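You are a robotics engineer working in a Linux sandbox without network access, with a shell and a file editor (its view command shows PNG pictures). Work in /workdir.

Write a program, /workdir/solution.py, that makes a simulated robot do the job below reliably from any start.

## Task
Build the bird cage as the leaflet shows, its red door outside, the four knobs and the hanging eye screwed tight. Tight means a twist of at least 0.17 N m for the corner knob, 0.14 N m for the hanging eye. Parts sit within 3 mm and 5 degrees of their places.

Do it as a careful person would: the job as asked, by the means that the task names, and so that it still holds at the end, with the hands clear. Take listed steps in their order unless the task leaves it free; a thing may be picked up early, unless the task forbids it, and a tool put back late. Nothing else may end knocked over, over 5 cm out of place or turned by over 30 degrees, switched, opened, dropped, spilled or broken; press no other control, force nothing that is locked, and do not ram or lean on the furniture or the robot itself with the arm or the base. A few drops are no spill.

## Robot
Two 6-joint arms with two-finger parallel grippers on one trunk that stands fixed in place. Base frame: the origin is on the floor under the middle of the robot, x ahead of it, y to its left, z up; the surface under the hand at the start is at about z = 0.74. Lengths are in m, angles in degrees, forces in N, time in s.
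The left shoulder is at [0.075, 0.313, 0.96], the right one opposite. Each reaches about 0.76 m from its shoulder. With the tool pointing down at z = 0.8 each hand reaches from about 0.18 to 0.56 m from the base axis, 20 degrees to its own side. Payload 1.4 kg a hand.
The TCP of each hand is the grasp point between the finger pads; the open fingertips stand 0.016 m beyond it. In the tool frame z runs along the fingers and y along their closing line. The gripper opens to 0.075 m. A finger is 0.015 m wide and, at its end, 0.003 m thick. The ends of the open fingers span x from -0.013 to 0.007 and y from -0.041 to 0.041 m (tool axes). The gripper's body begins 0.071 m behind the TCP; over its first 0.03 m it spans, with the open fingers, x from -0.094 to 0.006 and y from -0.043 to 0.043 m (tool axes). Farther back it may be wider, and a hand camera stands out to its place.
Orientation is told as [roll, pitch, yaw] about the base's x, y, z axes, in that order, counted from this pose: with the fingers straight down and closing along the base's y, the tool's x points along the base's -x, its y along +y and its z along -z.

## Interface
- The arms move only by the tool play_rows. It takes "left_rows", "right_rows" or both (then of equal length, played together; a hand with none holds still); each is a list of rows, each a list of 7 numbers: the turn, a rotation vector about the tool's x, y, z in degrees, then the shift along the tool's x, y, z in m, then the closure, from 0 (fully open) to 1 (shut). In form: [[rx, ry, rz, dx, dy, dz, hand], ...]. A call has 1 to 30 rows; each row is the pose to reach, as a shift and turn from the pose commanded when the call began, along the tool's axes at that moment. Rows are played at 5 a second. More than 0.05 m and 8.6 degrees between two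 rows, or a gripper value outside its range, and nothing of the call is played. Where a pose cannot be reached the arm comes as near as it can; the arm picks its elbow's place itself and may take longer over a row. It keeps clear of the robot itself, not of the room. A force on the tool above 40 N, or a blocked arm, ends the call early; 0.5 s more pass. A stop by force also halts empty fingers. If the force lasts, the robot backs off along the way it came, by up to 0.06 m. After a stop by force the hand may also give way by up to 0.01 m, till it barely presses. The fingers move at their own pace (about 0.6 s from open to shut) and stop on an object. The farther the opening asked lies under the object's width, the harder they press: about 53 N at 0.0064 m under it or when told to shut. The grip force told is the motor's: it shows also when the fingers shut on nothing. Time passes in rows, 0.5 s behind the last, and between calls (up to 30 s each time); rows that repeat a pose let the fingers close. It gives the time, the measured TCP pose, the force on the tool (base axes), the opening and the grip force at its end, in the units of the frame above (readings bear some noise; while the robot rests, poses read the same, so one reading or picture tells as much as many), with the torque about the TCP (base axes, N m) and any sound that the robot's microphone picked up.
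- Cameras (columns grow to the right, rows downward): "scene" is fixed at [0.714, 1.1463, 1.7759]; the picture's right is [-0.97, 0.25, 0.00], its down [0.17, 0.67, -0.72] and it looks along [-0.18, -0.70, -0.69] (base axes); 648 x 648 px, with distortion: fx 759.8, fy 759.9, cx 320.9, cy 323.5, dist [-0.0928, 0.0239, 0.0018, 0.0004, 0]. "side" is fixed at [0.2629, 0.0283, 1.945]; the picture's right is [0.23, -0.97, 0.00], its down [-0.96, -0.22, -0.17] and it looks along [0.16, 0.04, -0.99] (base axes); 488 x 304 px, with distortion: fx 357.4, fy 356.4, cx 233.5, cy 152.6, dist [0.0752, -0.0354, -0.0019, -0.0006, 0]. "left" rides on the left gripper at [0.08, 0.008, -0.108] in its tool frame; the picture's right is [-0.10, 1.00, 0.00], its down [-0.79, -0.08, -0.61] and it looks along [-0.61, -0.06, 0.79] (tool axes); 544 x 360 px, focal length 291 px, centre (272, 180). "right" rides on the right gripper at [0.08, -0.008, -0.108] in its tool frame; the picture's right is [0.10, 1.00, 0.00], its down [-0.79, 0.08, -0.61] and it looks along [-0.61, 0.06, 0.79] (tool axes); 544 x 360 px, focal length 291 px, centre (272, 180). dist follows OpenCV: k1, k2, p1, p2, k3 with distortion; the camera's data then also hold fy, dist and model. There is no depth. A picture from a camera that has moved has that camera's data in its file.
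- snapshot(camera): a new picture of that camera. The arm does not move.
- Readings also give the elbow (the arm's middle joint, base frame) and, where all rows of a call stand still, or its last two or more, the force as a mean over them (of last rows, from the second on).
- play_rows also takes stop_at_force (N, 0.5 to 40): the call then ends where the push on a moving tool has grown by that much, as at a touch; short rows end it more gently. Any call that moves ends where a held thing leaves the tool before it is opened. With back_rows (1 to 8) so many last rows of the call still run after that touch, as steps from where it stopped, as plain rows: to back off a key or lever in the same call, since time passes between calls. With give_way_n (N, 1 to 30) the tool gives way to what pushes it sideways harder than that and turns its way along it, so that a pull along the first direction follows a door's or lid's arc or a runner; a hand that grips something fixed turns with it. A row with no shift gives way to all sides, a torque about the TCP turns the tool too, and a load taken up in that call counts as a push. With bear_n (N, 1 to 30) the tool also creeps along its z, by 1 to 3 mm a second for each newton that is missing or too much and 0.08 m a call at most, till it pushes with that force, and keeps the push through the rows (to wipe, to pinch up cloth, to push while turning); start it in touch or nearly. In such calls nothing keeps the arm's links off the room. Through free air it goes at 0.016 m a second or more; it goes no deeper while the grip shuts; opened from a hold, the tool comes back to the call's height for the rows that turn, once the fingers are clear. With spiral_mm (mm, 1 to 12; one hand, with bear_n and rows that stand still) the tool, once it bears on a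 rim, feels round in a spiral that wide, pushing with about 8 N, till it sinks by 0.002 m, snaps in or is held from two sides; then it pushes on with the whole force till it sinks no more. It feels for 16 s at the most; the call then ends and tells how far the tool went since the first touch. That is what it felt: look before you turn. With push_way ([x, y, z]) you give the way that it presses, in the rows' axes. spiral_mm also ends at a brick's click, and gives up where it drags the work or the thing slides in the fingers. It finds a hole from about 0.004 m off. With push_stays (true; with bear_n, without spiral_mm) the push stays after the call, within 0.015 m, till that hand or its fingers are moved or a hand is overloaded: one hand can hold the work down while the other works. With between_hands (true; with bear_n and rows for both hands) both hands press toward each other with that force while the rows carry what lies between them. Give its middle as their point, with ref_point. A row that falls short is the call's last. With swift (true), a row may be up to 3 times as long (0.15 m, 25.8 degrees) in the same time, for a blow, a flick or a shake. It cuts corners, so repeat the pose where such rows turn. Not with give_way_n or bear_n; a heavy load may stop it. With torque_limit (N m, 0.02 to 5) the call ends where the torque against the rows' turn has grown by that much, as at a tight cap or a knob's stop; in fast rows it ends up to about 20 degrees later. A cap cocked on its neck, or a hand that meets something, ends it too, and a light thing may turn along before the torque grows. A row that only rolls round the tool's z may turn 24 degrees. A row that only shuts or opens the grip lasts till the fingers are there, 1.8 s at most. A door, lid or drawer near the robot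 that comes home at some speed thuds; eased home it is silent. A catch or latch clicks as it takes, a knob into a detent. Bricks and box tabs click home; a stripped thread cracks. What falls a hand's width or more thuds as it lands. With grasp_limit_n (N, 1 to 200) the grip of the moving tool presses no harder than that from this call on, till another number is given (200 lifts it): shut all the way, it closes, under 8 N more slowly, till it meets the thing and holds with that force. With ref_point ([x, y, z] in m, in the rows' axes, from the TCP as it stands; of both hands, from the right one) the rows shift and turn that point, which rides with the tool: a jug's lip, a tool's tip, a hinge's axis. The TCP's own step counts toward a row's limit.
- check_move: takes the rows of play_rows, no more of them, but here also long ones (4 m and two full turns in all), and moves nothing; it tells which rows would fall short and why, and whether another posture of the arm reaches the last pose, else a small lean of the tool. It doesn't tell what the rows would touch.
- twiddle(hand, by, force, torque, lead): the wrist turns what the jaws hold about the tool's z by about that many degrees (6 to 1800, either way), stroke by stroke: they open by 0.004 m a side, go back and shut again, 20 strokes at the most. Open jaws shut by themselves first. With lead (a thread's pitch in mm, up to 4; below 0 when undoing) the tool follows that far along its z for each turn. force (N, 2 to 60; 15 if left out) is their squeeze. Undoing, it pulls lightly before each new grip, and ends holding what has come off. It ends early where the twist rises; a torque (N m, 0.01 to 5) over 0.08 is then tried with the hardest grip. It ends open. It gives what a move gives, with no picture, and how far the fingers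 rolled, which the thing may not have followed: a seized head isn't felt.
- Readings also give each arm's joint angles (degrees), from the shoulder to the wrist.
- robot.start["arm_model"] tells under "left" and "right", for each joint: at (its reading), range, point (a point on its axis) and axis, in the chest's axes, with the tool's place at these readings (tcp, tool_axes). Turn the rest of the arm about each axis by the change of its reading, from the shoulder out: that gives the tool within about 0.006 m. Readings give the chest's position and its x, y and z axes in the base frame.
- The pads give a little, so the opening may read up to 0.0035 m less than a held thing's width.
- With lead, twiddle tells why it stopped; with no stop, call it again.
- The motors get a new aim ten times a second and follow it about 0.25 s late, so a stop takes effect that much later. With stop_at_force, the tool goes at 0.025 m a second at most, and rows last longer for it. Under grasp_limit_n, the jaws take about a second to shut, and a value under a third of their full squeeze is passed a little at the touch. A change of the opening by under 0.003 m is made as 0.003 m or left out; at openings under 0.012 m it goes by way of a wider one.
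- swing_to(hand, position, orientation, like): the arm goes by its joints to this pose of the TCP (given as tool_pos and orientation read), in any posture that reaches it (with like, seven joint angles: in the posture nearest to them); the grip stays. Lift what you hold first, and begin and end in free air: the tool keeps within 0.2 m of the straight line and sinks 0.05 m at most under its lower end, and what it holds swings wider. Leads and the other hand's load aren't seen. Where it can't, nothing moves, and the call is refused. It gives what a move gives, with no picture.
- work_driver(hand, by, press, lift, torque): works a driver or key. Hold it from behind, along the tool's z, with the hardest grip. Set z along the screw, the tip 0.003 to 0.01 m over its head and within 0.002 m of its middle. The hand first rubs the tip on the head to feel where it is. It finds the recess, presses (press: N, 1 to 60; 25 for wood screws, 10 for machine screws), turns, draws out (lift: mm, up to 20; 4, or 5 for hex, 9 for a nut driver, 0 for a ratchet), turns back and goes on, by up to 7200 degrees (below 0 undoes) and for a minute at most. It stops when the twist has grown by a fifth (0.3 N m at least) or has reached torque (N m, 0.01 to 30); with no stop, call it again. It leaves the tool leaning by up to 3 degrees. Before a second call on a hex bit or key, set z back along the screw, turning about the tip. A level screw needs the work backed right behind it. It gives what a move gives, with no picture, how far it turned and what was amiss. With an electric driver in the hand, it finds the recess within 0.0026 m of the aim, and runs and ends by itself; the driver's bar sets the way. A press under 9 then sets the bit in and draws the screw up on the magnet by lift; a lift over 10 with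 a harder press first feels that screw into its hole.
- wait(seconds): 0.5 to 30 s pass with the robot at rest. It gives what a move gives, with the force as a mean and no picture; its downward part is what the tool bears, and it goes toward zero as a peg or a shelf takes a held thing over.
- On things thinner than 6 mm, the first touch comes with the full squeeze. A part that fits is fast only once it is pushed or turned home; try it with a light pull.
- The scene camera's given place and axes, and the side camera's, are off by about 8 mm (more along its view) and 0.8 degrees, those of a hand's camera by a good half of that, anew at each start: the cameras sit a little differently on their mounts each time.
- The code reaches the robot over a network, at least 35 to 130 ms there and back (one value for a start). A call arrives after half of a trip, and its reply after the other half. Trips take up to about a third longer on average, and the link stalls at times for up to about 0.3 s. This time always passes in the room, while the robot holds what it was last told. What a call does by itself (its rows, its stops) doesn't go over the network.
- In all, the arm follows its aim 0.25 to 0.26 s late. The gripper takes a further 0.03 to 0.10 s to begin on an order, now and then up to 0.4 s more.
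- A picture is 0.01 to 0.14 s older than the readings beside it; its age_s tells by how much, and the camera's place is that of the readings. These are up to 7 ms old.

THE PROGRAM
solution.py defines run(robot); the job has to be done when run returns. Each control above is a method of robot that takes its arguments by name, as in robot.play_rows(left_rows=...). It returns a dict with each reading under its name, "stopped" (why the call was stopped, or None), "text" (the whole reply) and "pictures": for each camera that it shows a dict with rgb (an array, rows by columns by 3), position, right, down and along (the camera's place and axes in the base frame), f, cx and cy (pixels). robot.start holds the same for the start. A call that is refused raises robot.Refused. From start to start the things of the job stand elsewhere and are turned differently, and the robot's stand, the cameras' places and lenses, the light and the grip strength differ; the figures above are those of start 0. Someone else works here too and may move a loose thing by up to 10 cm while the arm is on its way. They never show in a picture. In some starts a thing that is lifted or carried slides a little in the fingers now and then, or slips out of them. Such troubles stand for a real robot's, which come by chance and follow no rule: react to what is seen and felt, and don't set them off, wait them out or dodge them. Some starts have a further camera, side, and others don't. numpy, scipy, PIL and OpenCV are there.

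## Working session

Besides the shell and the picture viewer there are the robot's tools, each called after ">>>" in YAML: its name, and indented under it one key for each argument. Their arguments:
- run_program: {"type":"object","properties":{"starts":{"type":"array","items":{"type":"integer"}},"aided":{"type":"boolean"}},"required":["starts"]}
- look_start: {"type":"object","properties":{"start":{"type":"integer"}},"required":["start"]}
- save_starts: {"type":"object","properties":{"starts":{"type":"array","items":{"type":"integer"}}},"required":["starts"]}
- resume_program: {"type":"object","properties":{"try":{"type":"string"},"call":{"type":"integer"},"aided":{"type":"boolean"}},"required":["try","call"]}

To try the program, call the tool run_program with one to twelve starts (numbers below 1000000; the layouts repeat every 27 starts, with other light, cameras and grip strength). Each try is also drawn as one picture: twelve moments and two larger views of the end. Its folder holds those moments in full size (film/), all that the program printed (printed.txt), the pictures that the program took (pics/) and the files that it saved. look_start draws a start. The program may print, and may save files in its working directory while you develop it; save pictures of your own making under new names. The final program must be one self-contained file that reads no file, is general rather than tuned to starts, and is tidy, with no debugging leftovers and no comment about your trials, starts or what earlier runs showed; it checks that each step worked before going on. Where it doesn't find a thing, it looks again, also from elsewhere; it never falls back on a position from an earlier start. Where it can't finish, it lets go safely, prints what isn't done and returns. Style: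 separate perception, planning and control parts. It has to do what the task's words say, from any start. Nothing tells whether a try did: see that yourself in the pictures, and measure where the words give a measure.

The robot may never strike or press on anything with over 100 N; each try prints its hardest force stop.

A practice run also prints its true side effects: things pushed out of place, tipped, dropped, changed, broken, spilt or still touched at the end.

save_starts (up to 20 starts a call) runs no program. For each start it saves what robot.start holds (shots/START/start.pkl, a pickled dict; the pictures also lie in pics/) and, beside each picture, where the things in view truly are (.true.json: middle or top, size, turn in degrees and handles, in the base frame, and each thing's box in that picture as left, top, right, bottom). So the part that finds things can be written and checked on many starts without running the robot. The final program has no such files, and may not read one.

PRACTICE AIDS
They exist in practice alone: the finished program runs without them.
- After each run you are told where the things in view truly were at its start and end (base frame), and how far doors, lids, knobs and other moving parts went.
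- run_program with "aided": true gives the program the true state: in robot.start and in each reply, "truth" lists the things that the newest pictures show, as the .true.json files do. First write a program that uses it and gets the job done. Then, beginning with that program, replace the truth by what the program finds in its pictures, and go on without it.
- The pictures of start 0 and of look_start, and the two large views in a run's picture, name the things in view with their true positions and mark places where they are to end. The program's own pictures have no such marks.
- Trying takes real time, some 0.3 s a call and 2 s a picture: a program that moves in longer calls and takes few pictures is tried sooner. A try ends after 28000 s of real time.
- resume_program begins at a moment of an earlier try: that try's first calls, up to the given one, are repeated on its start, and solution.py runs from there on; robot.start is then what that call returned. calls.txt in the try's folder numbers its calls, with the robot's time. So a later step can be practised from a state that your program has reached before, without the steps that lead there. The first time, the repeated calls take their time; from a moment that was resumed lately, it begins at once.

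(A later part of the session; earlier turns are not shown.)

View /workdir/tmp/m0.png

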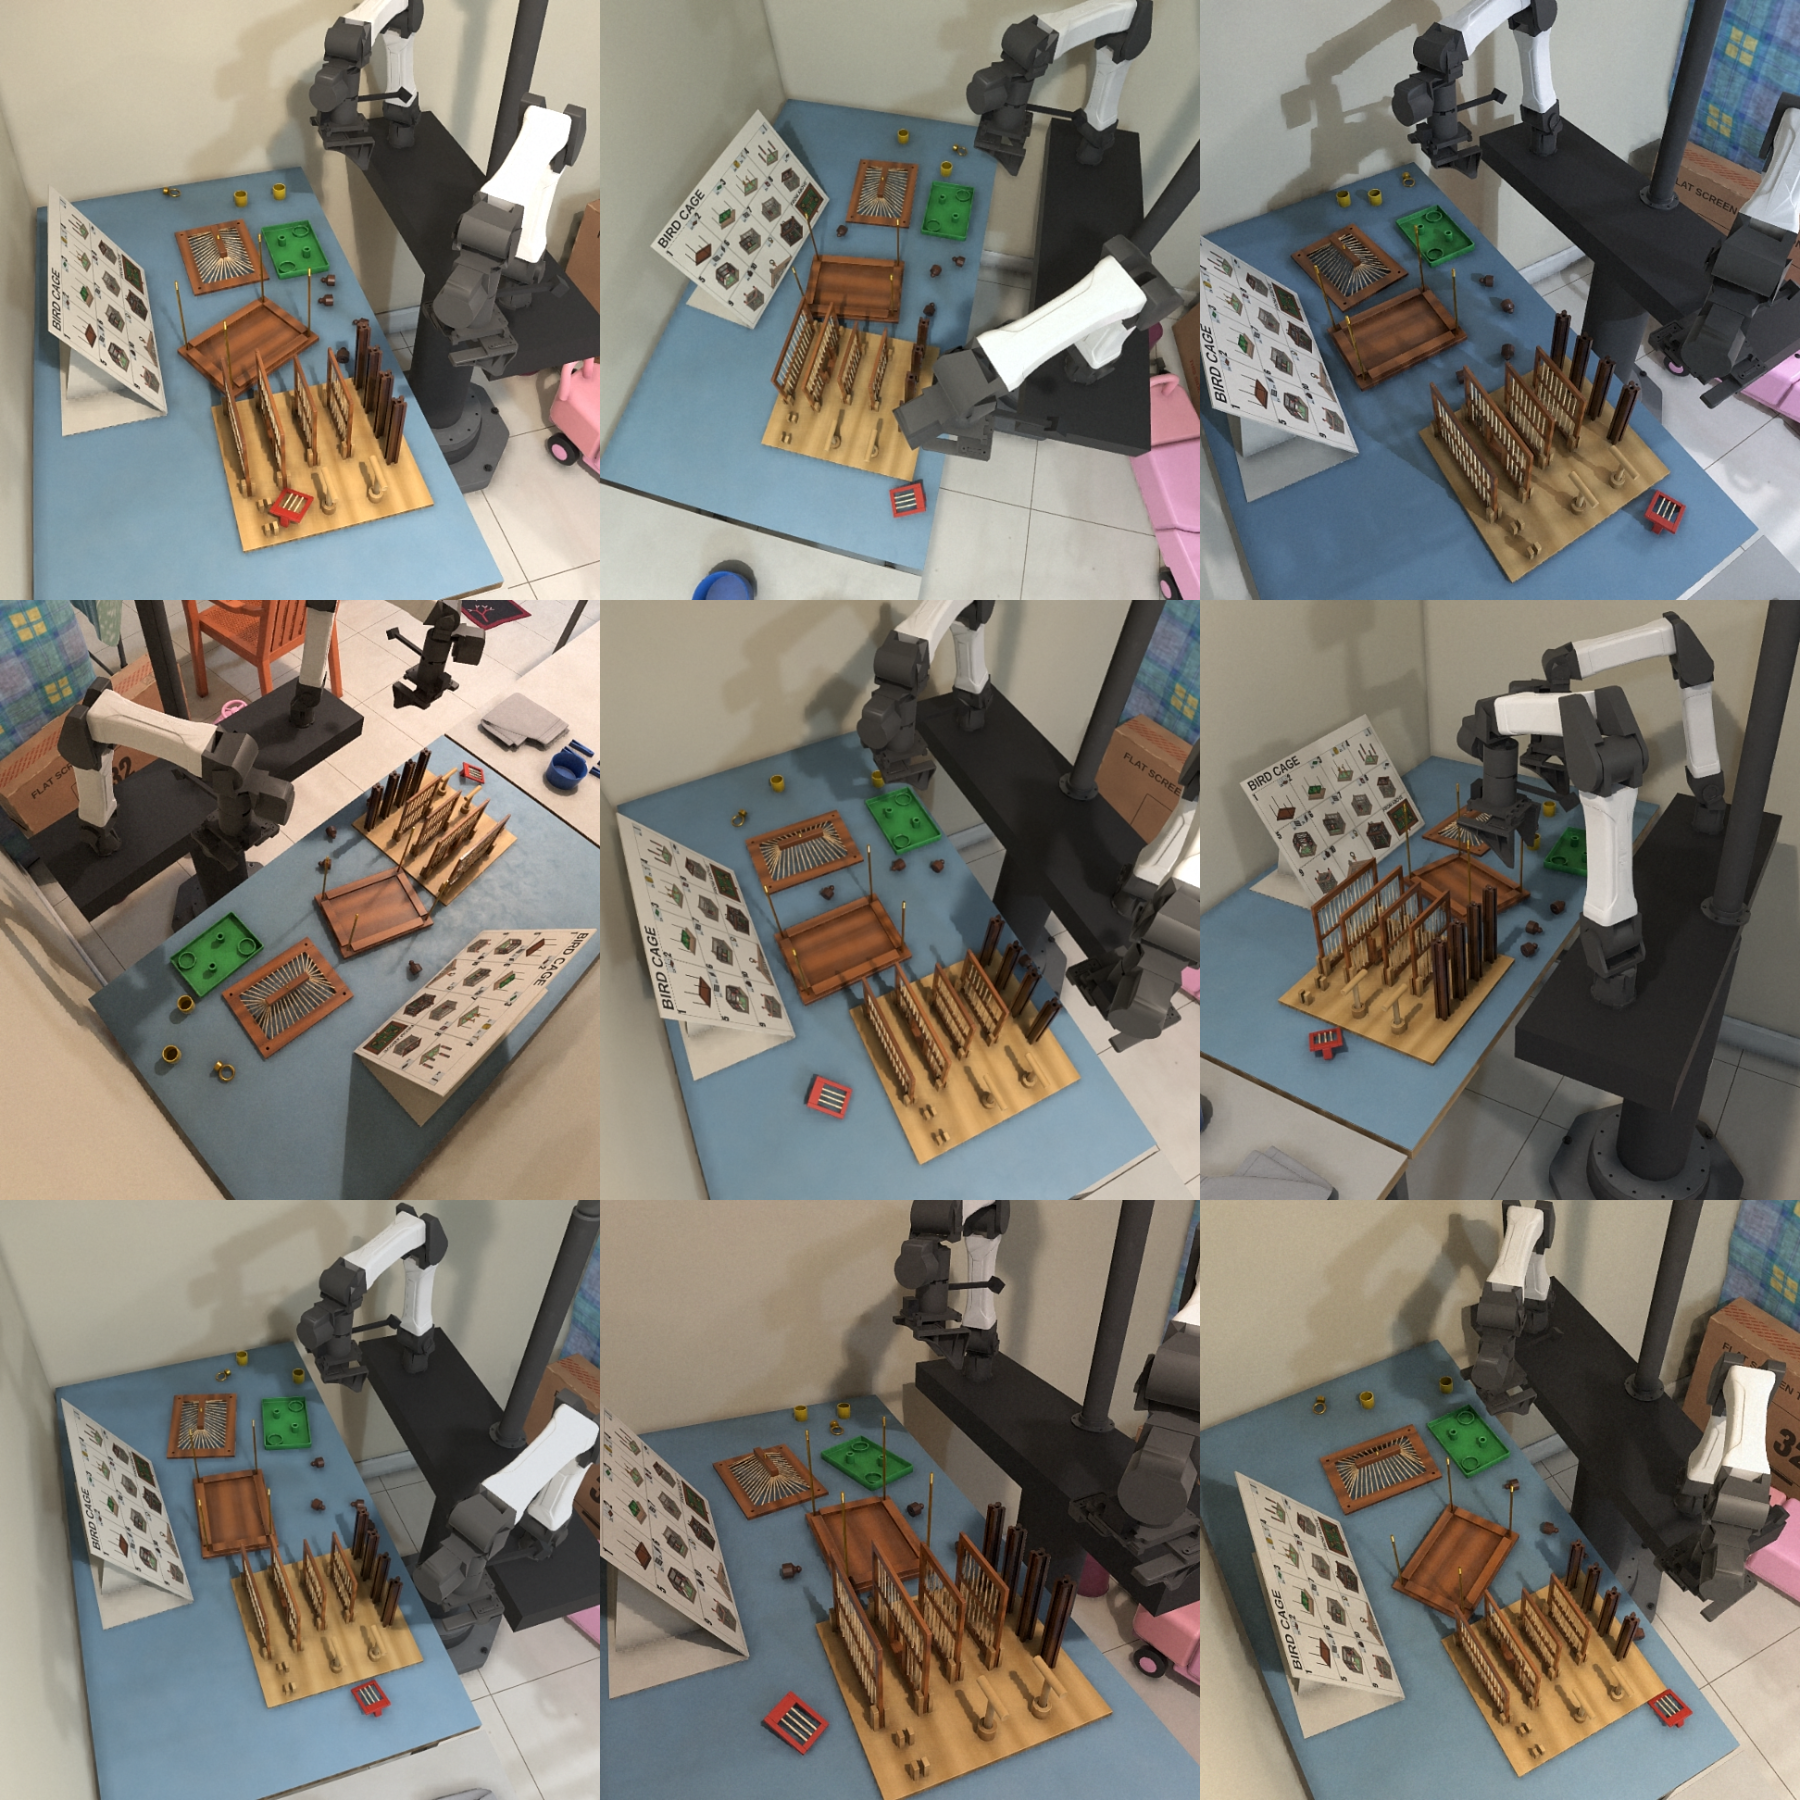

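```bash
cd /workdir; python3 -c "
import json,glob,pickle
names=set()
for s in range(0,40):
    T={}
    for f in glob.glob(f'shots/{s}/pics/*.true.json'):
        for t in json.load(open(f))['things']:
            T[(t['name'],tuple(t['centre']))]=t
            names.add(t['name'])
    d=pickle.load(open(f'shots/{s}/start.pkl','rb'))
    def g(n): return [t for k,t in T.items() if k[0]==n]
    def f(n): return ' '.join('(%.2f,%.2f,%d)'%(t['centre'][0],t['centre'][1],t['yaw']) for t in g(n))
    print(s,'B',f('cage base'),'F',f('cage floor insert'),'R',f('cage roof'),'L',f('long cage panel'),'D',f('cage door'),'C',f('seed cup'), 'z',g('cage base')[0]['foot_top_z'][0], list(d['pictures'].keys())[3:], d['chest position'])
print(names)
"; cat shots/0/pics/000_right.true.json | head -c 1500
```

```text
0 B (0.56,0.19,28) F (0.40,-0.09,-90) R (0.56,-0.11,-87) L (0.63,0.43,-90) D (0.57,0.57,143) C (0.48,-0.31,52) (0.38,-0.31,93) z 0.74 ['side'] [-0.0, 0.0, 0.96]
1 B (0.57,0.16,8) F (0.39,-0.13,-89) R (0.58,-0.15,-84) L (0.63,0.38,-90) D (0.34,0.60,-67) C (0.42,-0.27,47) (0.57,-0.37,-11) z 0.74 ['side'] [-0.0, 0.0, 0.9599]
2 B (0.60,-0.05,-179) F (0.39,-0.27,90) R (0.60,-0.29,-81) L (0.63,0.28,-90) D (0.40,0.51,113) C (0.45,-0.47,-49) (0.52,-0.51,6) z 0.74 ['side'] [-0.0001, 0.0001, 0.96]
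3 B (0.55,0.08,70) F (0.39,-0.26,90) R (0.57,-0.20,-96) L (0.63,0.33,-90) D (0.44,0.60,-46) C (0.44,-0.38,-92) (0.51,-0.46,-155) z 0.74 ['side'] [0.0001, -0.0, 0.9601]
4 B (0.57,0.09,-178) F (0.31,-0.17,-90) R (0.56,-0.18,179) L (0.58,0.33,-90) D (0.70,0.35,49) C (0.31,-0.31,147) (0.54,-0.41,128) z 0.74 ['side'] [0.0, -0.0, 0.96]
5 B (0.49,0.01,160) F (0.33,-0.25,-85) R (0.60,-0.25,-95) L (0.58,0.28,-90) D (0.47,0.51,-137) C (0.44,-0.23,13) (0.47,-0.40,9) z 0.74 ['side'] [-0.0, -0.0001, 0.9599]
6 B (0.61,-0.05,84) F (0.41,-0.30,-103) R (0.62,-0.36,-105) L (0.63,0.23,-90) D (0.47,0.46,-175) C (0.33,-0.46,-92) (0.46,-0.58,12) z 0.74 ['side'] [-0.0002, 0.0001, 0.96]
7 B (0.47,0.07,-90) F (0.38,-0.20,110) R (0.59,-0.21,100) L (0.58,0.33,-90) D (0.68,0.38,36) C (0.35,-0.44,-119) (0.46,-0.46,-176) z 0.74 ['side'] [-0.0001, 0.0001, 0.96]
8 B (0.50,0.13,-147) F (0.33,-0.14,-86) R (0.54,-0.17,177) L (0.58,0.38,-90) D (0.31,0.60,-180) C (0.48,-0.36,-1) (0.30,-0.31,91) z 0.74 ['side'] [-0.0001, -0.0, 0.9599]
9 B (0.54,0.02,-88) F (0.42,-0.21,-95) R (0.64,-0.22,1) L (0.63,0.28,-90) D (0.56,0.44,41) C (0.49,-0.50,96) (0.36,-0.34,-101) z 0.74 ['side'] [0.0001, -0.0001, 0.9598]
10 B (0.66,-0.05,81) F (0.52,-0.31,-95) R (0.69,-0.36,92) L (0.68,0.23,-90) D (0.40,0.38,-116) C (0.55,-0.46,103) (0.39,-0.50,-59) z 0.74 ['side'] [0.0, 0.0001, 0.9599]
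11 B (0.56,0.09,-92) F (0.43,-0.18,-95) R (0.61,-0.18,-90) L (0.68,0.38,-90) D (0.43,0.61,-150) C (0.37,-0.37,-41) (0.57,-0.39,84) z 0.74 ['side'] [-0.0001, -0.0002, 0.9601]
12 B (0.51,0.05,167) F (0.32,-0.30,-80) R (0.54,-0.22,-76) L (0.58,0.33,-90) D (0.38,0.21,161) C (0.50,-0.41,175) (0.44,-0.42,-24) z 0.74 ['side'] [0.0001, 0.0001, 0.96]
13 B (0.58,0.05,-92) F (0.44,-0.19,-81) R (0.68,-0.20,-177) L (0.68,0.33,-90) D (0.53,0.19,-163) C (0.56,-0.44,147) (0.68,-0.46,117) z 0.74 ['side'] [0.0001, -0.0001, 0.9599]
14 B (0.48,0.09,-93) F (0.31,-0.25,82) R (0.55,-0.21,121) L (0.58,0.33,-90) D (0.71,0.30,-162) C (0.47,-0.43,35) (0.28,-0.43,137) z 0.74 ['side'] [0.0001, 0.0001, 0.9601]
15 B (0.52,0.16,13) F (0.38,-0.16,5) R (0.64,-0.18,21) L (0.63,0.43,-90) D (0.74,0.46,150) C (0.38,-0.28,-125) (0.36,-0.03,-81) z 0.74 ['side'] [-0.0001, -0.0, 0.96]
16 B (0.65,-0.04,110) F (0.43,-0.28,-87) R (0.65,-0.33,-76) L (0.68,0.23,-90) D (0.44,0.40,-11) C (0.46,-0.43,-22) (0.63,-0.55,34) z 0.74 ['side'] [-0.0001, -0.0, 0.9599]
17 B (0.51,0.02,-97) F (0.40,-0.22,-85) R (0.59,-0.28,-98) L (0.63,0.28,-90) D (0.34,0.38,-98) C (0.61,-0.50,-2) (0.36,-0.48,154) z 0.74 ['side'] [-0.0, 0.0, 0.96]
18 B (0.51,0.02,-94) F (0.36,-0.26,-91) R (0.60,-0.29,-80) L (0.63,0.28,-90) D (0.66,0.46,-22) C (0.39,-0.50,81) (0.38,-0.42,-96) z 0.74 ['side'] [0.0, -0.0001, 0.9599]
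19 B (0.50,0.03,-85) F (0.40,-0.18,6) R (0.61,-0.29,-88) L (0.63,0.28,-90) D (0.54,0.53,-147) C (0.66,-0.46,175) (0.36,-0.37,169) z 0.74 ['side'] [-0.0, 0.0002, 0.9599]
20 B (0.47,0.07,-90) F (0.32,-0.21,-87) R (0.56,-0.17,-176) L (0.58,0.33,-90) D (0.49,0.58,-169) C (0.30,0.01,37) (0.62,-0.43,-36) z 0.74 ['side'] [0.0, 0.0001, 0.9599]
21 B (0.52,0.01,-90) F (0.37,-0.22,-95) R (0.59,-0.28,-83) L (0.63,0.28,-90) D (0.65,0.45,-27) C (0.66,-0.48,130) (0.38,-0.37,137) z 0.74 ['side'] [-0.0002, -0.0, 0.9602]
22 B (0.66,-0.06,7) F (0.44,-0.28,-94) R (0.63,-0.34,-91) L (0.68,0.23,-90) D (0.55,0.11,97) C (0.42,-0.49,-152) (0.45,-0.57,-164) z 0.74 ['side'] [-0.0, -0.0, 0.9601]
23 B (0.63,-0.03,0) F (0.45,-0.23,-90) R (0.64,-0.30,-103) L (0.68,0.28,-90) D (0.40,0.43,112) C (0.45,-0.42,75) (0.69,-0.50,-164) z 0.74 ['side'] [-0.0001, 0.0001, 0.96]
24 B (0.56,0.15,-24) F (0.40,-0.14,-90) R (0.59,-0.16,174) L (0.63,0.38,-90) D (0.74,0.38,-159) C (0.40,-0.27,130) (0.53,-0.42,98) z 0.74 ['side'] [-0.0, 0.0, 0.9601]
25 B (0.51,0.11,-93) F (0.39,-0.14,-91) R (0.61,-0.13,-171) L (0.63,0.38,-90) D (0.74,0.38,-179) C (0.42,-0.39,-148) (0.59,-0.29,14) z 0.74 ['side'] [0.0001, -0.0001, 0.96]
26 B (0.63,0.12,104) F (0.44,-0.17,-86) R (0.62,-0.17,81) L (0.63,0.38,-90) D (0.60,0.64,21) C (0.59,-0.40,-37) (0.34,-0.04,167) z 0.74 ['side'] [0.0001, 0.0001, 0.9599]
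27 B (0.56,0.19,28) F (0.40,-0.09,-90) R (0.56,-0.11,-87) L (0.63,0.43,-90) D (0.57,0.57,143) C (0.48,-0.31,52) (0.38,-0.31,93) z 0.74 ['side'] [0.0, 0.0, 0.9602]
28 B (0.57,0.16,8) F (0.39,-0.13,-89) R (0.58,-0.15,-84) L (0.63,0.38,-90) D (0.34,0.60,-67) C (0.42,-0.27,47) (0.57,-0.37,-11) z 0.74 ['side'] [-0.0001, -0.0001, 0.9601]
29 B (0.60,-0.05,-179) F (0.39,-0.27,90) R (0.60,-0.29,-81) L (0.63,0.28,-90) D (0.40,0.51,113) C (0.45,-0.47,-49) (0.52,-0.51,6) z 0.74 ['side'] [-0.0, 0.0001, 0.96]
30 B (0.55,0.08,70) F (0.39,-0.26,90) R (0.57,-0.20,-96) L (0.63,0.33,-90) D (0.44,0.60,-46) C (0.44,-0.38,-92) (0.51,-0.46,-155) z 0.74 ['side'] [0.0001, -0.0, 0.9601]
31 B (0.57,0.09,-178) F (0.31,-0.17,-90) R (0.56,-0.18,179) L (0.58,0.33,-90) D (0.70,0.35,49) C (0.31,-0.31,147) (0.54,-0.41,128) z 0.74 ['side'] [0.0, 0.0001, 0.9602]
32 B (0.49,0.01,160) F (0.33,-0.25,-85) R (0.60,-0.25,-95) L (0.58,0.28,-90) D (0.47,0.51,-137) C (0.44,-0.23,13) (0.47,-0.40,9) z 0.74 ['side'] [-0.0001, -0.0, 0.96]
33 B (0.61,-0.05,84) F (0.41,-0.30,-103) R (0.62,-0.36,-105) L (0.63,0.23,-90) D (0.47,0.46,-175) C (0.33,-0.46,-92) (0.46,-0.58,12) z 0.74 ['side'] [-0.0, -0.0, 0.96]
34 B (0.47,0.07,-90) F (0.38,-0.20,110) R (0.59,-0.21,100) L (0.58,0.33,-90) D (0.68,0.38,36) C (0.35,-0.44,-119) (0.46,-0.46,-176) z 0.74 ['side'] [-0.0001, -0.0, 0.96]
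35 B (0.50,0.13,-147) F (0.33,-0.14,-86) R (0.54,-0.17,177) L (0.58,0.38,-90) D (0.31,0.60,-180) C (0.48,-0.36,-1) (0.30,-0.31,91) z 0.74 ['side'] [0.0002, 0.0001, 0.96]
36 B (0.54,0.02,-88) F (0.42,-0.21,-95) R (0.64,-0.22,1) L (0.63,0.28,-90) D (0.56,0.44,41) C (0.49,-0.50,96) (0.36,-0.34,-101) z 0.74 ['side'] [-0.0001, 0.0001, 0.96]
37 B (0.66,-0.05,81) F (0.52,-0.31,-95) R (0.69,-0.36,92) L (0.68,0.23,-90) D (0.40,0.38,-116) C (0.55,-0.46,103) (0.39,-0.50,-59) z 0.74 ['side'] [-0.0, -0.0001, 0.96]
38 B (0.56,0.09,-92) F (0.43,-0.18,-95) R (0.61,-0.18,-90) L (0.68,0.38,-90) D (0.43,0.61,-150) C (0.37,-0.37,-41) (0.57,-0.39,84) z 0.74 ['side'] [-0.0, 0.0001, 0.9599]
39 B (0.51,0.05,167) F (0.32,-0.30,-80) R (0.54,-0.22,-76) L (0.58,0.33,-90) D (0.38,0.21,161) C (0.50,-0.41,175) (0.44,-0.42,-24) z 0.74 ['side'] [0.0001, -0.0001, 0.9599]
{'doorway cage panel', 'cage base', 'perch', 'cage floor insert', 'cage roof', 'cage door', 'short cage panel', 'seed cup', 'long cage panel', 'corner post'}
{"time_s": 0.0, "things": [{"name": "cage base", "centre": [0.56, 0.186, 0.838], "size": [0.23, 0.17, 0.196], "yaw": 28.0, "tilt": 0, "foot_top_z": [0.74, 0.936], "box": [322, 154, 495, 343]}, {"name": "cage floor insert", "centre": [0.395, -0.085, 0.753], "size": [0.178, 0.118, 0.026], "yaw": -90.0, "tilt": 0, "foot_top_z": [0.74, 0.766], "box": [163, 82, 306, 170]}, {"name": "short cage panel", "centre": [0.45, 0.43, 0.823], "size": [0.126, 0.006, 0.151], "yaw": -90.0, "tilt": 0, "foot_top_z": [0.748, 0.899], "box": [517, 176, 544, 205]}, {"name": "short cage panel", "centre": [0.51, 0.43, 0.823], "size": [0.126, 0.006, 0.151], "yaw": -90.0, "tilt": 0, "foot_top_z": [0.748, 0.899], "box": [496, 203, 544, 262]}, {"name": "doorway cage panel", "centre": [0.565, 0.43, 0.823], "size":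 [0.186, 0.016, 0.151], "yaw": -90.0, "tilt": 0, "foot_top_z": [0.748, 0.899], "box": [463, 225, 544, 305]}, {"name": "long cage panel", "centre": [0.63, 0.43, 0.823], "size": [0.186, 0.006, 0.151], "yaw": -90.0, "tilt": 0, "foot_top_z": [0.748, 0.899], "box": [457, 245, 544, 324]}, {"name": "cage door", "centre": [0.57, 0.566, 0.753], "size": [0.052, 0.024, 0.066], "yaw": 143.0, "tilt": 69, "foot_top_z": [0.73, 0.776]}, {"name": "corner post", "centre": [0.38, 0.515, 0.828], "size": [0.02, 0.02, 0.16], "yaw": -90.0, "tilt": 0, "foot_top_z": [0.748, 0.908]}, {"name": "corner post", "centre": [0.38, 0.458, 0.828], "size": [0.02, 0.02, 0.16], "yaw": -90.0, "tilt": 0, "foot_top_z": [0.748, 0.908]}, {"
```

View /workdir/tmp/m1.png

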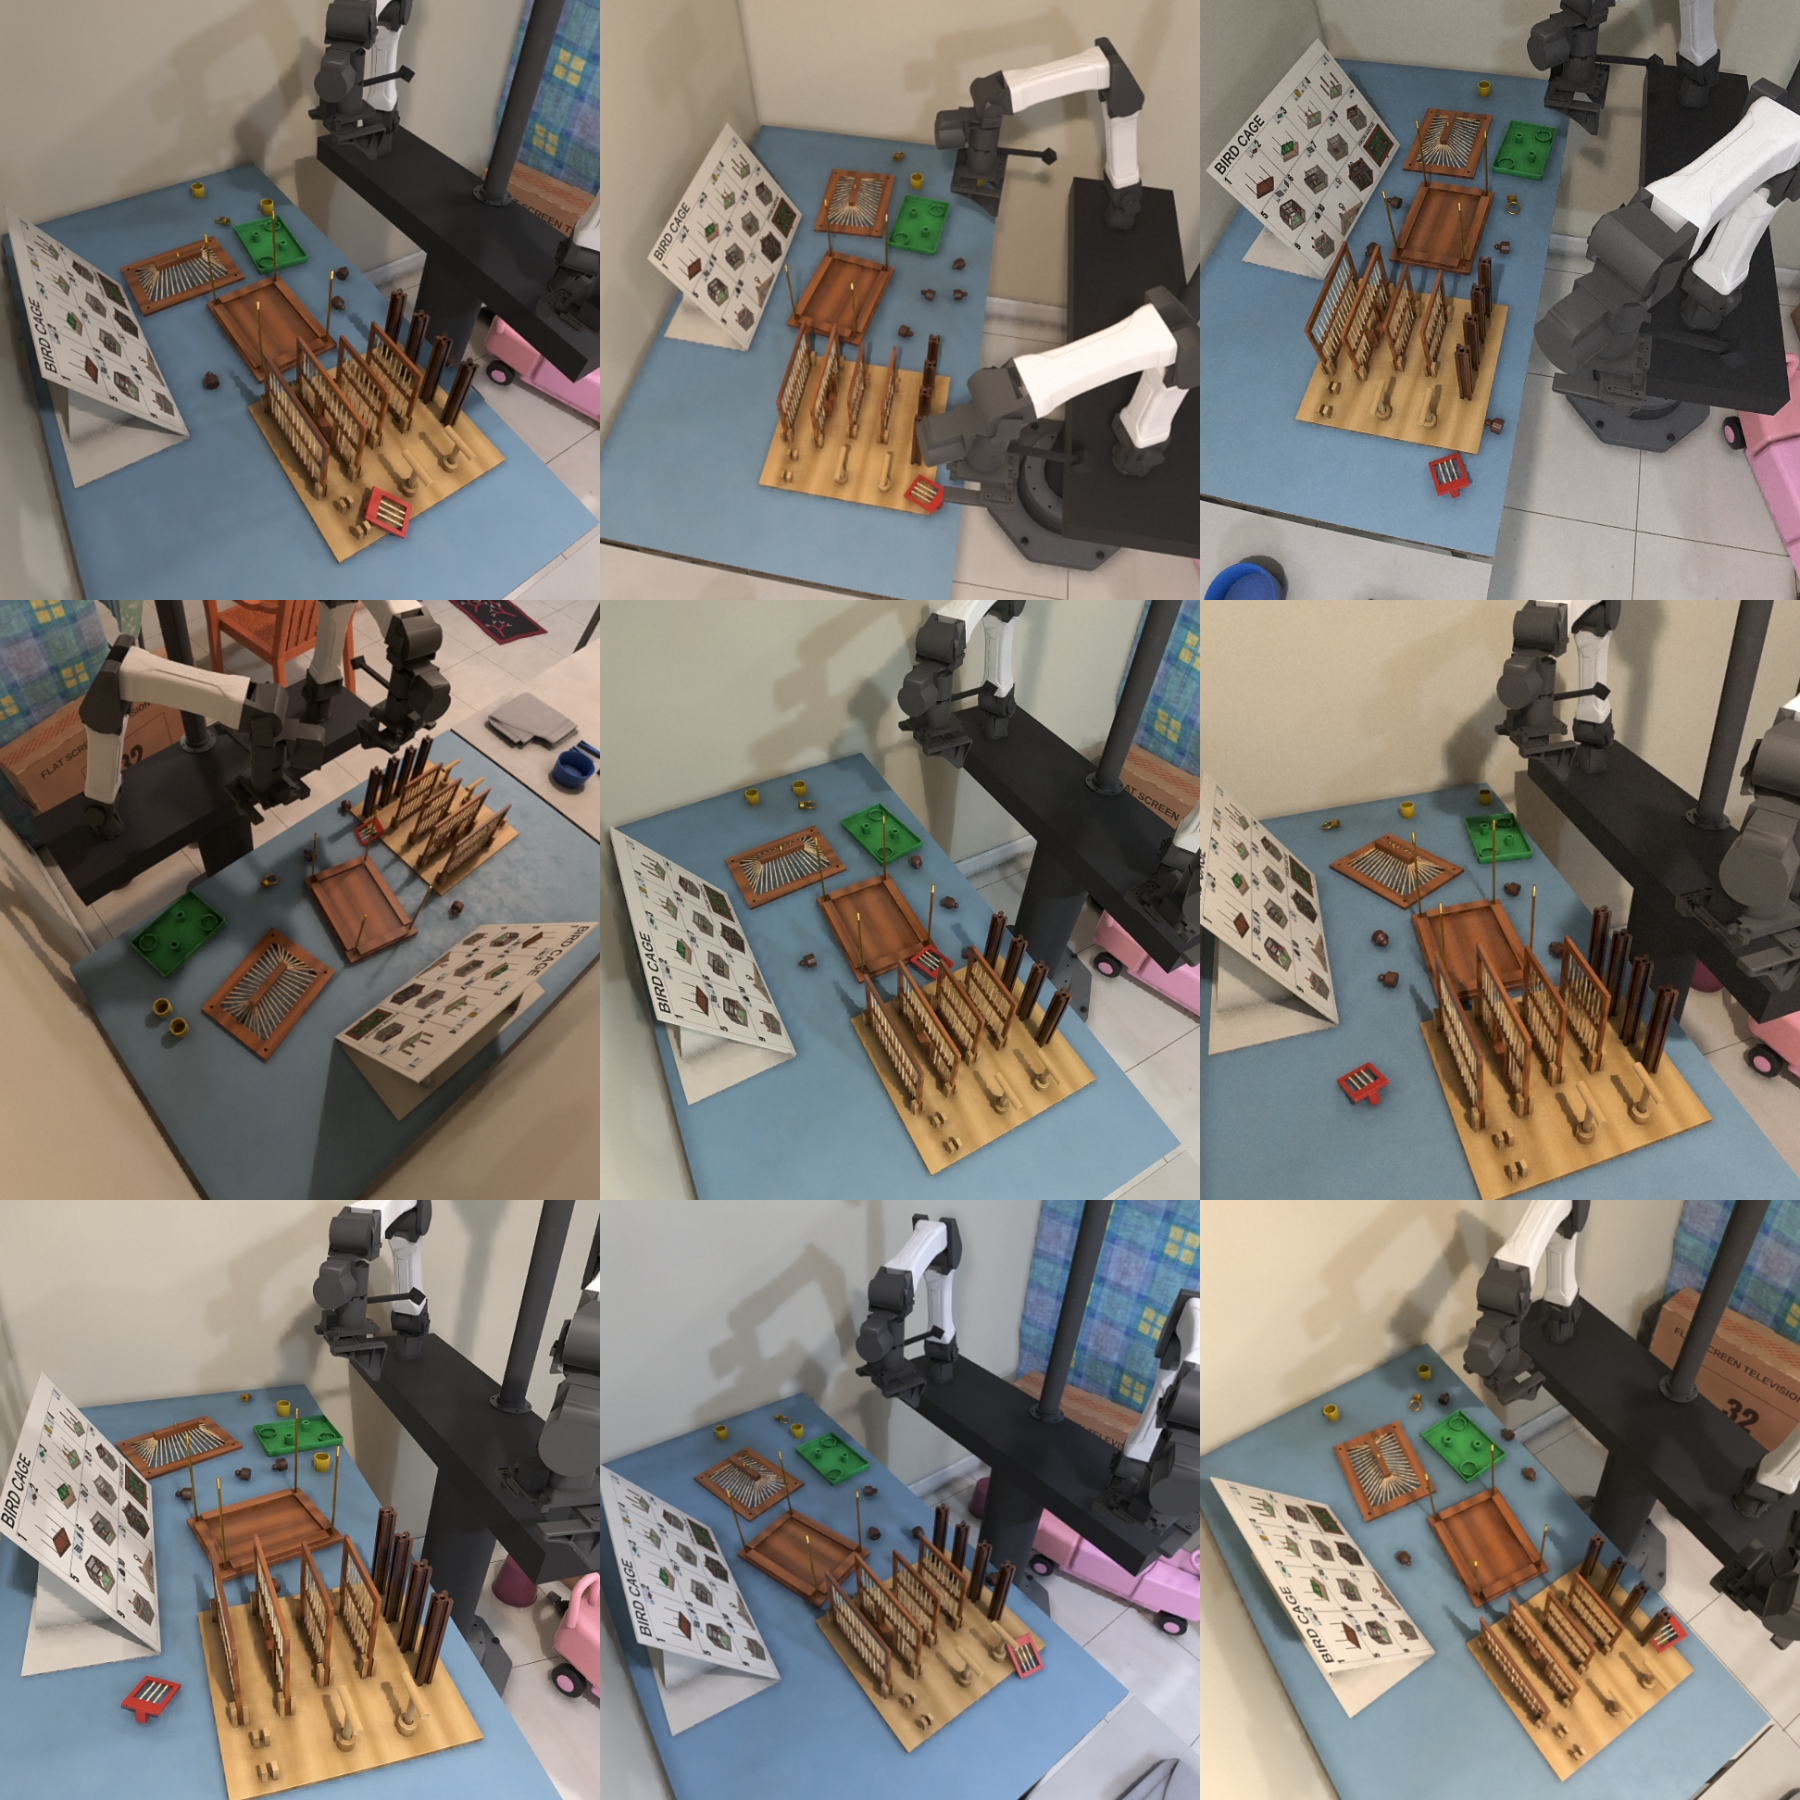

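```bash
cd /workdir; cat > tmp/loc.py <<'E'
import pickle,numpy as np,cv2
d=pickle.load(open('shots/0/start.pkl','rb'))
def ray(p,u,v):
    K=np.array([[p['f'],0,p['cx']],[0,p.get('fy',p['f']),p['cy']],[0,0,1]])
    n=cv2.undistortPoints(np.array([[[u,v]]],float),K,np.array(p.get('dist',[0]*5),float))[0,0]
    return np.array(p['position']),n[0]*np.array(p['right'])+n[1]*np.array(p['down'])+np.array(p['along'])
def onz(p,u,v,z):
    o,r=ray(p,u,v); return o+r*(z-o[2])/r[2]
p=d['pictures']['scene']
for uv in [(160,292),(179,447),(68,470),(262,595),(468,546),(228,440),(328,181),(541,631),(40,223)]: print(uv,onz(p,*uv,0.74))
for z in (0.9,0.95,1.0): print(onz(p,52,200,z),onz(p,53,358,z))
E
python3 tmp/loc.py; python3 -c "
import cv2
a=cv2.imread('/workdir/shots/5/pics/000_scene.png')[120:420,20:320]
cv2.imwrite('/workdir/tmp/a.png',cv2.resize(a,None,fx=3,fy=3,interpolation=cv2.INTER_CUBIC))"
```

```text
(160, 292) [ 0.74591273 -0.08412343  0.74      ]
(179, 447) [0.75368612 0.32581475 0.74      ]
(68, 470) [0.94013705 0.32904384 0.74      ]
(262, 595) [0.66891183 0.62277038 0.74      ]
(468, 546) [0.34930639 0.62268785 0.74      ]
(228, 440) [0.67028804 0.33126691 0.74      ]
(328, 181) [ 0.30176545 -0.40142074  0.74      ]
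(541, 631) [0.29978477 0.77559703 0.74      ]
(40, 223) [ 0.99782049 -0.40283508  0.74      ]
[ 0.93135375 -0.24018505  0.9       ] [0.92596889 0.22489257 0.9       ]
[ 0.9189463  -0.16103874  0.95      ] [0.91386883 0.27749032 0.95      ]
[ 0.90653885 -0.08189243  1.        ] [0.90176877 0.33008807 1.        ]
```

```bash
mkdir -p /workdir/dev && cd /workdir/dev && cat > explib.py <<'E'
import numpy as np, cv2, pickle, time, os
from scipy.spatial.transform import Rotation as Rot
R0=np.diag([-1.,1,-1])
def rpy2R(o): return Rot.from_euler('xyz',o,degrees=True).as_matrix()@R0
def R2rpy(R): return Rot.from_matrix(R@R0).as_euler('xyz',degrees=True)
class X:
    def __init__(s,robot):
        s.r=robot; s.last=dict(robot.start); s.log=[]; s.n=0
        s.cmd={h:s.meas(h) for h in('left','right')}
        s.grip={h:0.0 for h in s.cmd}
    def meas(s,h): return np.array(s.last[h+'_tool_pos'],float),rpy2R(s.last[h+'_orientation'])
    def call(s,name,tag='',**k):
        t=time.time(); r=getattr(s.r,name)(**k); s.n+=1
        s.last.update({a:b for a,b in r.items() if a!='pictures'})
        s.log.append(dict(n=s.n,name=name,tag=tag,args=k,reply=r,cmd=dict(s.cmd),dt=time.time()-t)); return r
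    def move(s,h,p=None,R=None,g=None,step=0.04,ang=7,hold=0,**k):
        p0,R0_=s.cmd[h]; p=p0 if p is None else np.array(p,float); R=R0_ if R is None else R
        if g is not None: s.grip[h]=g
        rv=Rot.from_matrix(R0_.T@R).as_rotvec(degrees=True); d=R0_.T@(p-p0)
        n=max(1,int(np.ceil(max(np.linalg.norm(rv)/ang,np.linalg.norm(d)/step))))
        if n+hold>30:
            s.move(h,(p+p0)/2,R0_@Rot.from_rotvec(rv/2,degrees=True).as_matrix(),None,step,ang,**k); return s.move(h,p,R,None,step,ang,hold,**k)
        rows=[[*(rv*min(1,i/n)),*(d*min(1,i/n)),s.grip[h]] for i in range(1,n+1+hold)]
        s.cmd[h]=(p,R)
        r=s.call('play_rows',**{h+'_rows':[[float(x) for x in row] for row in rows]},**k)
        if r['stopped']: print('STOP',r['stopped']); s.cmd[h]=s.meas(h)
        return r
    def snap(s,c,tag=''): return s.call('snapshot',tag=tag,camera=c)
    def save(s): pickle.dump(s.log,open('log.pkl','wb'))
E
cat > e1.py <<'E'
def run(robot):
    x=X(robot)
    print(os.getcwd(),os.listdir('.'),os.cpu_count())
    print([a for a in dir(robot)])
    r=x.move('left',[0.35,0.35,1.08],rpy2R([0,0,0])); print(r['text']); print(r.keys(), r['pictures'].keys())
    x.move('right',[0.25,-0.35,1.05],rpy2R([0,0,0]))
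    for y in (0.28,0.175,0.07,-0.03):
        for (px,pz,pit) in ((0.74,1.06,-35),(0.77,1.0,-25)):
            r=x.move('left',[px,y,pz],rpy2R([0,pit,0]))
            print(x.cmd['left'][0],x.meas('left')[0],r['left_orientation'],r['left_joint angles'],r['stopped'])
            r=x.snap('left','leaf')
    print(r['text'])
    print([ (l['name'],round(l['dt'],2)) for l in x.log])
    x.save()
E
cat explib.py e1.py > ../solution.py
```

```text
(no output)
```

>>> run_program:
  starts: [0]
  aided: true

```text
start 0: the program ran to its end; ended at 14 s after 18 calls; force stops 0; side effects: none; picture: runs/003_start0/film.png
truly, at the start (base frame, m): cage base middle [0.56, 0.186, 0.838], turned 28.0 degrees; cage floor insert middle [0.395, -0.085, 0.753], turned -90.0 degrees; short cage panel middle [0.45, 0.43, 0.823], turned -90.0 degrees; short cage panel middle [0.51, 0.43, 0.823], turned -90.0 degrees; doorway cage panel middle [0.565, 0.43, 0.823], turned -90.0 degrees; long cage panel middle [0.63, 0.43, 0.823], turned -90.0 degrees; cage door middle [0.57, 0.566, 0.753], turned 143.0 degrees; corner post middle [0.38, 0.515, 0.828], turned -90.0 degrees; corner post middle [0.38, 0.458, 0.828], turned -90.0 degrees; corner post middle [0.38, 0.401, 0.828], turned -90.0 degrees; corner post middle [0.38, 0.344, 0.828], turned -90.0 degrees; perch middle [0.43, 0.578, 0.787], turned -90.0 degrees; seed cup middle [0.476, -0.306, 0.755], turned 52.0 degrees; perch middle [0.51, 0.578, 0.787], turned -90.0 degrees; seed cup middle [0.376, -0.309, 0.755], turned 93.0 degrees; cage roof middle [0.565, -0.113, 0.771], turned -87.0 degrees
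truly, at the end (base frame, m): cage base middle [0.56, 0.186, 0.838], turned 28.0 degrees; cage floor insert middle [0.395, -0.085, 0.753], turned -90.0 degrees; short cage panel middle [0.45, 0.43, 0.823], turned -90.0 degrees; short cage panel middle [0.51, 0.43, 0.823], turned -90.0 degrees; doorway cage panel middle [0.565, 0.43, 0.823], turned -90.0 degrees; long cage panel middle [0.63, 0.43, 0.823], turned -90.0 degrees; cage door middle [0.57, 0.566, 0.753], turned 143.0 degrees; corner post middle [0.38, 0.515, 0.828], turned -90.0 degrees; corner post middle [0.38, 0.458, 0.828], turned -90.0 degrees; corner post middle [0.38, 0.401, 0.828], turned -90.0 degrees; corner post middle [0.38, 0.344, 0.828], turned -90.0 degrees; perch middle [0.43, 0.578, 0.787], turned -90.0 degrees; seed cup middle [0.476, -0.306, 0.755], turned 52.0 degrees; perch middle [0.51, 0.578, 0.787], turned -90.0 degrees; seed cup middle [0.376, -0.309, 0.755], turned 93.0 degrees; cage roof middle [0.565, -0.113, 0.771], turned -87.0 degrees
ening: 0.075
left_grip_force: 0.0
left_joint angles: [-20.9, 8.2, 0.0, 84.1, 87.6, 90.3, -20.9]
left_elbow: [0.114, 0.3209, 1.2209]
left hand out of reach, approached as far as the arm can: row 4 (row 4: joint 4 at its end (1 is at the shoulder); short by 0.018 m and 0.0 degrees)
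right_tool_pos: [0.2652, -0.0595, 1.0021]
right_orientation: [-0.7, 0.3, 0.0]
right_contact_force: [-0.4, 0.7, 0.2]
right_wrist_torque: [0.03, -0.01, 0.02]
right_opening: 0.075
right_grip_force: 0.1
right_joint angles: [44.1, 17.4, 0.0, 79.5, 83.8, 90.2, 44.1]
right_elbow: [0.131, -0.231, 1.212]
left joints allow a turn about the tool's z of: [100.0, -150.0]
chest position: [-0.0, 0.0, 0.96]
chest axes: [[1.0, 0.0, 0.0], [0.0, 1.0, 0.0], [0.0, 0.0, 1.0]]
dict_keys(['stopped', 'text', 'clock', 'left_tool_pos', 'left_orientation', 'left_contact_force', 'left_wrist_torque', 'left_opening', 'left_grip_force', 'left_joint angles', 'left_elbow', 'left hand out of reach, approached as far as the arm can', 'right_tool_pos', 'right_orientation', 'right_contact_force', 'right_wrist_torque', 'right_opening', 'right_grip_force', 'right_joint angles', 'right_elbow', "left joints allow a turn about the tool's z of", 'chest position', 'chest axes', 'truth', 'pictures']) dict_keys([])
[0.74 0.28 1.06] [0.5495 0.3696 1.0319] [1.0, -24.8, -0.4] [-8.3, 52.2, 0.0, 16.0, 87.1, 87.3, -7.9] None
[0.77 0.28 1.  ] [0.5499 0.3695 1.0115] [0.5, -21.9, -0.3] [-8.3, 54.1, 0.0, 17.0, 87.1, 87.3, -7.9] None
[0.74  0.175 1.06 ] [0.5263 0.2623 1.0643] [0.5, -30.6, -0.8] [5.2, 30.8, 0.0, 47.9, 70.8, 92.8, 3.8] None
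[0.77  0.175 1.   ] [0.5521 0.2616 1.0112] [0.9, -21.8, -0.6] [5.0, 52.6, 0.0, 20.1, 85.7, 92.5, 4.0] None
[0.74 0.07 1.06] [0.5262 0.1535 1.0666] [0.5, -31.4, -0.5] [19.4, 41.2, 0.0, 29.6, 79.3, 100.2, 16.3] None
[0.77 0.07 1.  ] [0.5326 0.153  1.0561] [0.0, -29.5, -0.3] [18.9, 48.3, 0.0, 18.4, 85.1, 99.1, 16.3] None
[ 0.74 -0.03  1.06] [0.5192 0.1132 1.0749] [-0.1, -33.3, -0.3] [24.7, 47.6, 0.0, 15.7, 85.7, 103.0, 20.8] None
[ 0.77 -0.03  1.  ] [0.5203 0.1141 1.0615] [0.7, -31.4, -0.6] [24.5, 49.0, 0.0, 15.9, 86.1, 102.9, 20.8] None
taken
[('play_rows', 0.33), ('play_rows', 0.4), ('play_rows', 0.47), ('snapshot', 0.49), ('play_rows', 0.26), ('snapshot', 0.24), ('play_rows', 0.38), ('snapshot', 0.29), ('play_rows', 0.32), ('snapshot', 0.25), ('play_rows', 0.38), ('snapshot', 0.42), ('play_rows', 0.22), ('snapshot', 0.23), ('play_rows', 0.28), ('snapshot', 0.23), ('play_rows', 0.2), ('snapshot', 0.23)]
```

```bash
cd /workdir/runs/003_start0; ls . pics film | head -80; head -c 1500 printed.txt; cat calls.txt | head -5; python3 -c "
import pickle
L=pickle.load(open('log.pkl','rb'))
print(L[3]['reply'].keys()); print(L[3]['reply']['truth'][:2] if isinstance(L[3]['reply']['truth'],list) else L[3]['reply']['truth'])
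print({k:v for k,v in L[3]['reply']['pictures']['left'].items() if k!='rgb'})
print(L[2]['reply']['truth'])
"
```

```text
.:
calls.txt
film
film.png
log.pkl
pics
printed.txt
solution.py

film:
00_0s.png
01_0s.png
02_5s.png
03_5s.png
04_5s.png
05_5s.png
06_11s.png
07_11s.png
08_11s.png
09_11s.png
10_14s.png
11_14s.png

pics:
000_left.json
000_left.png
000_right.json
000_right.png
000_scene.json
000_scene.png
000_side.json
000_side.png
005_left.json
005_left.png
007_left.json
007_left.png
009_left.json
009_left.png
011_left.json
011_left.png
014_left.json
014_left.png
016_left.json
016_left.png
018_left.json
018_left.png
020_left.json
020_left.png
/workdir/runs/003_start0 ['.link', 'solution.py', 'printed.txt', 'pics'] 2
['Refused', '__class__', '__delattr__', '__dict__', '__dir__', '__doc__', '__eq__', '__firstlineno__', '__format__', '__ge__', '__getattr__', '__getattribute__', '__getstate__', '__gt__', '__hash__', '__init__', '__init_subclass__', '__le__', '__lt__', '__module__', '__ne__', '__new__', '__reduce__', '__reduce_ex__', '__repr__', '__setattr__', '__sizeof__', '__static_attributes__', '__str__', '__subclasshook__', '__weakref__', '_answer', '_n', 'start']
clock: 1.4
left_tool_pos: [0.3011, 0.4101, 1.0311]
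left_orientation: [0.4, 0.0, 0.0]
left_contact_force: [-1.3, 0.5, -1.3]
left_wrist_torque: [0.03, -0.04, -0.03]
left_opening: 0.075
left_grip_force: 0.0
left_joint angles: [-20.9, 8.2, 0.0, 84.1, 87.6, 90.3, -20.9]
left_elbow: [0.114, 0.3209, 1.2209]
left hand out of reach, approached as far as the arm can: row 4 (row 4: joint 4 at its end (1 is at the shoulder); short by 0.018 m and 0.0 degrees)
right_tool_pos: [0.2652, -0.0595, 1.0021]
right_orientation: [-0.7, 0.3, 0.0]
right_contact_force: [-0.4, 0.7, 0.2]
right_wrist_torque: [0.03, -0.01, 0.02]
right_opening: 0.075
right_grip_force: 0.1
right_joint angles: [44.1, 17.4, 0.0, 79.5, 83.8, 90.2, 44.1]
right_elbow: [0.131, -0.231, 1.212]
left joints allow a turn about the tool's z of: [100.0, -150.0]
chest position: [-0.0, 0.0, 0.96]
chest axes: [[1.0, 0.0, 0.0], [0.0, 1.0, 0.0], [0.0, 0.0, 1.0]]
dict_keys(['stopped', 'text', 'clock', 'left_tool_pos', 'l1 1.4 s play_rows
2 3.2 s play_rows
3 5.2 s play_rows
4 5.3 s snapshot
5 6.2 s play_rows
dict_keys(['stopped', 'text', 'taken', 'truth', 'pictures'])
[{'name': 'cage base', 'centre': [0.56, 0.186, 0.838], 'size': [0.23, 0.17, 0.196], 'yaw': 28.0, 'tilt': 0, 'foot_top_z': [0.74, 0.936]}, {'name': 'cage floor insert', 'centre': [0.395, -0.085, 0.753], 'size': [0.178, 0.118, 0.026], 'yaw': -90.0, 'tilt': 0, 'foot_top_z': [0.74, 0.766]}]
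{'position': array([0.4329, 0.3765, 1.0972]), 'right': array([0.0912, 0.9941, 0.0573]), 'down': array([ 0.4576, -0.093 ,  0.8843]), 'along': array([ 0.8844, -0.0545, -0.4635]), 'f': 290.7, 'cx': 272.0, 'cy': 180.0, 'age_s': 0.036}
[{'name': 'cage base', 'centre': [0.56, 0.186, 0.838], 'size': [0.23, 0.17, 0.196], 'yaw': 28.0, 'tilt': 0, 'foot_top_z': [0.74, 0.936]}, {'name': 'cage floor insert', 'centre': [0.395, -0.085, 0.753], 'size': [0.178, 0.118, 0.026], 'yaw': -90.0, 'tilt': 0, 'foot_top_z': [0.74, 0.766]}, {'name': 'short cage panel', 'centre': [0.45, 0.43, 0.823], 'size': [0.126, 0.006, 0.151], 'yaw': -90.0, 'tilt': 0, 'foot_top_z': [0.748, 0.899]}, {'name': 'short cage panel', 'centre': [0.51, 0.43, 0.823], 'size': [0.126, 0.006, 0.151], 'yaw': -90.0, 'tilt': 0, 'foot_top_z': [0.748, 0.899]}, {'name': 'doorway cage panel', 'centre': [0.565, 0.43, 0.823], 'size': [0.186, 0.016, 0.151], 'yaw': -90.0, 'tilt': 0, 'foot_top_z': [0.748, 0.899]}, {'name': 'long cage panel', 'centre': [0.63, 0.43, 0.823], 'size': [0.186, 0.006, 0.151], 'yaw': -90.0, 'tilt': 0, 'foot_top_z': [0.748, 0.899]}, {'name': 'cage door', 'centre': [0.57, 0.566, 0.753], 'size': [0.052, 0.024, 0.066], 'yaw': 143.0, 'tilt': 69, 'foot_top_z': [0.73, 0.776]}, {'name': 'corner post', 'centre': [0.38, 0.515, 0.828], 'size': [0.02, 0.02, 0.16], 'yaw': -90.0, 'tilt': 0, 'foot_top_z': [0.748, 0.908]}, {'name': 'corner post', 'centre': [0.38, 0.458, 0.828], 'size': [0.02, 0.02, 0.16], 'yaw': -90.0, 'tilt': 0, 'foot_top_z': [0.748, 0.908]}, {'name': 'corner post', 'centre': [0.38, 0.401, 0.828], 'size': [0.02, 0.02, 0.16], 'yaw': -90.0, 'tilt': 0, 'foot_top_z': [0.748, 0.908]}, {'name': 'corner post', 'centre': [0.38, 0.344, 0.828], 'size': [0.02, 0.02, 0.16], 'yaw': -90.0, 'tilt': 0, 'foot_top_z': [0.748,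 0.908]}, {'name': 'perch', 'centre': [0.43, 0.578, 0.787], 'size': [0.06, 0.012, 0.079], 'yaw': -90.0, 'tilt': 0, 'foot_top_z': [0.748, 0.827]}, {'name': 'seed cup', 'centre': [0.476, -0.306, 0.755], 'size': [0.032, 0.032, 0.03], 'yaw': 52.0, 'tilt': 0, 'foot_top_z': [0.74, 0.77]}, {'name': 'perch', 'centre': [0.51, 0.578, 0.787], 'size': [0.06, 0.012, 0.079], 'yaw': -90.0, 'tilt': 0, 'foot_top_z': [0.748, 0.827]}, {'name': 'seed cup', 'centre': [0.376, -0.309, 0.755], 'size': [0.032, 0.032, 0.03], 'yaw': 93.0, 'tilt': 0, 'foot_top_z': [0.74, 0.77]}, {'name': 'cage roof', 'centre': [0.565, -0.113, 0.771], 'size': [0.23, 0.17, 0.063], 'yaw': -87.0, 'tilt': 0, 'foot_top_z': [0.74, 0.803]}]
```

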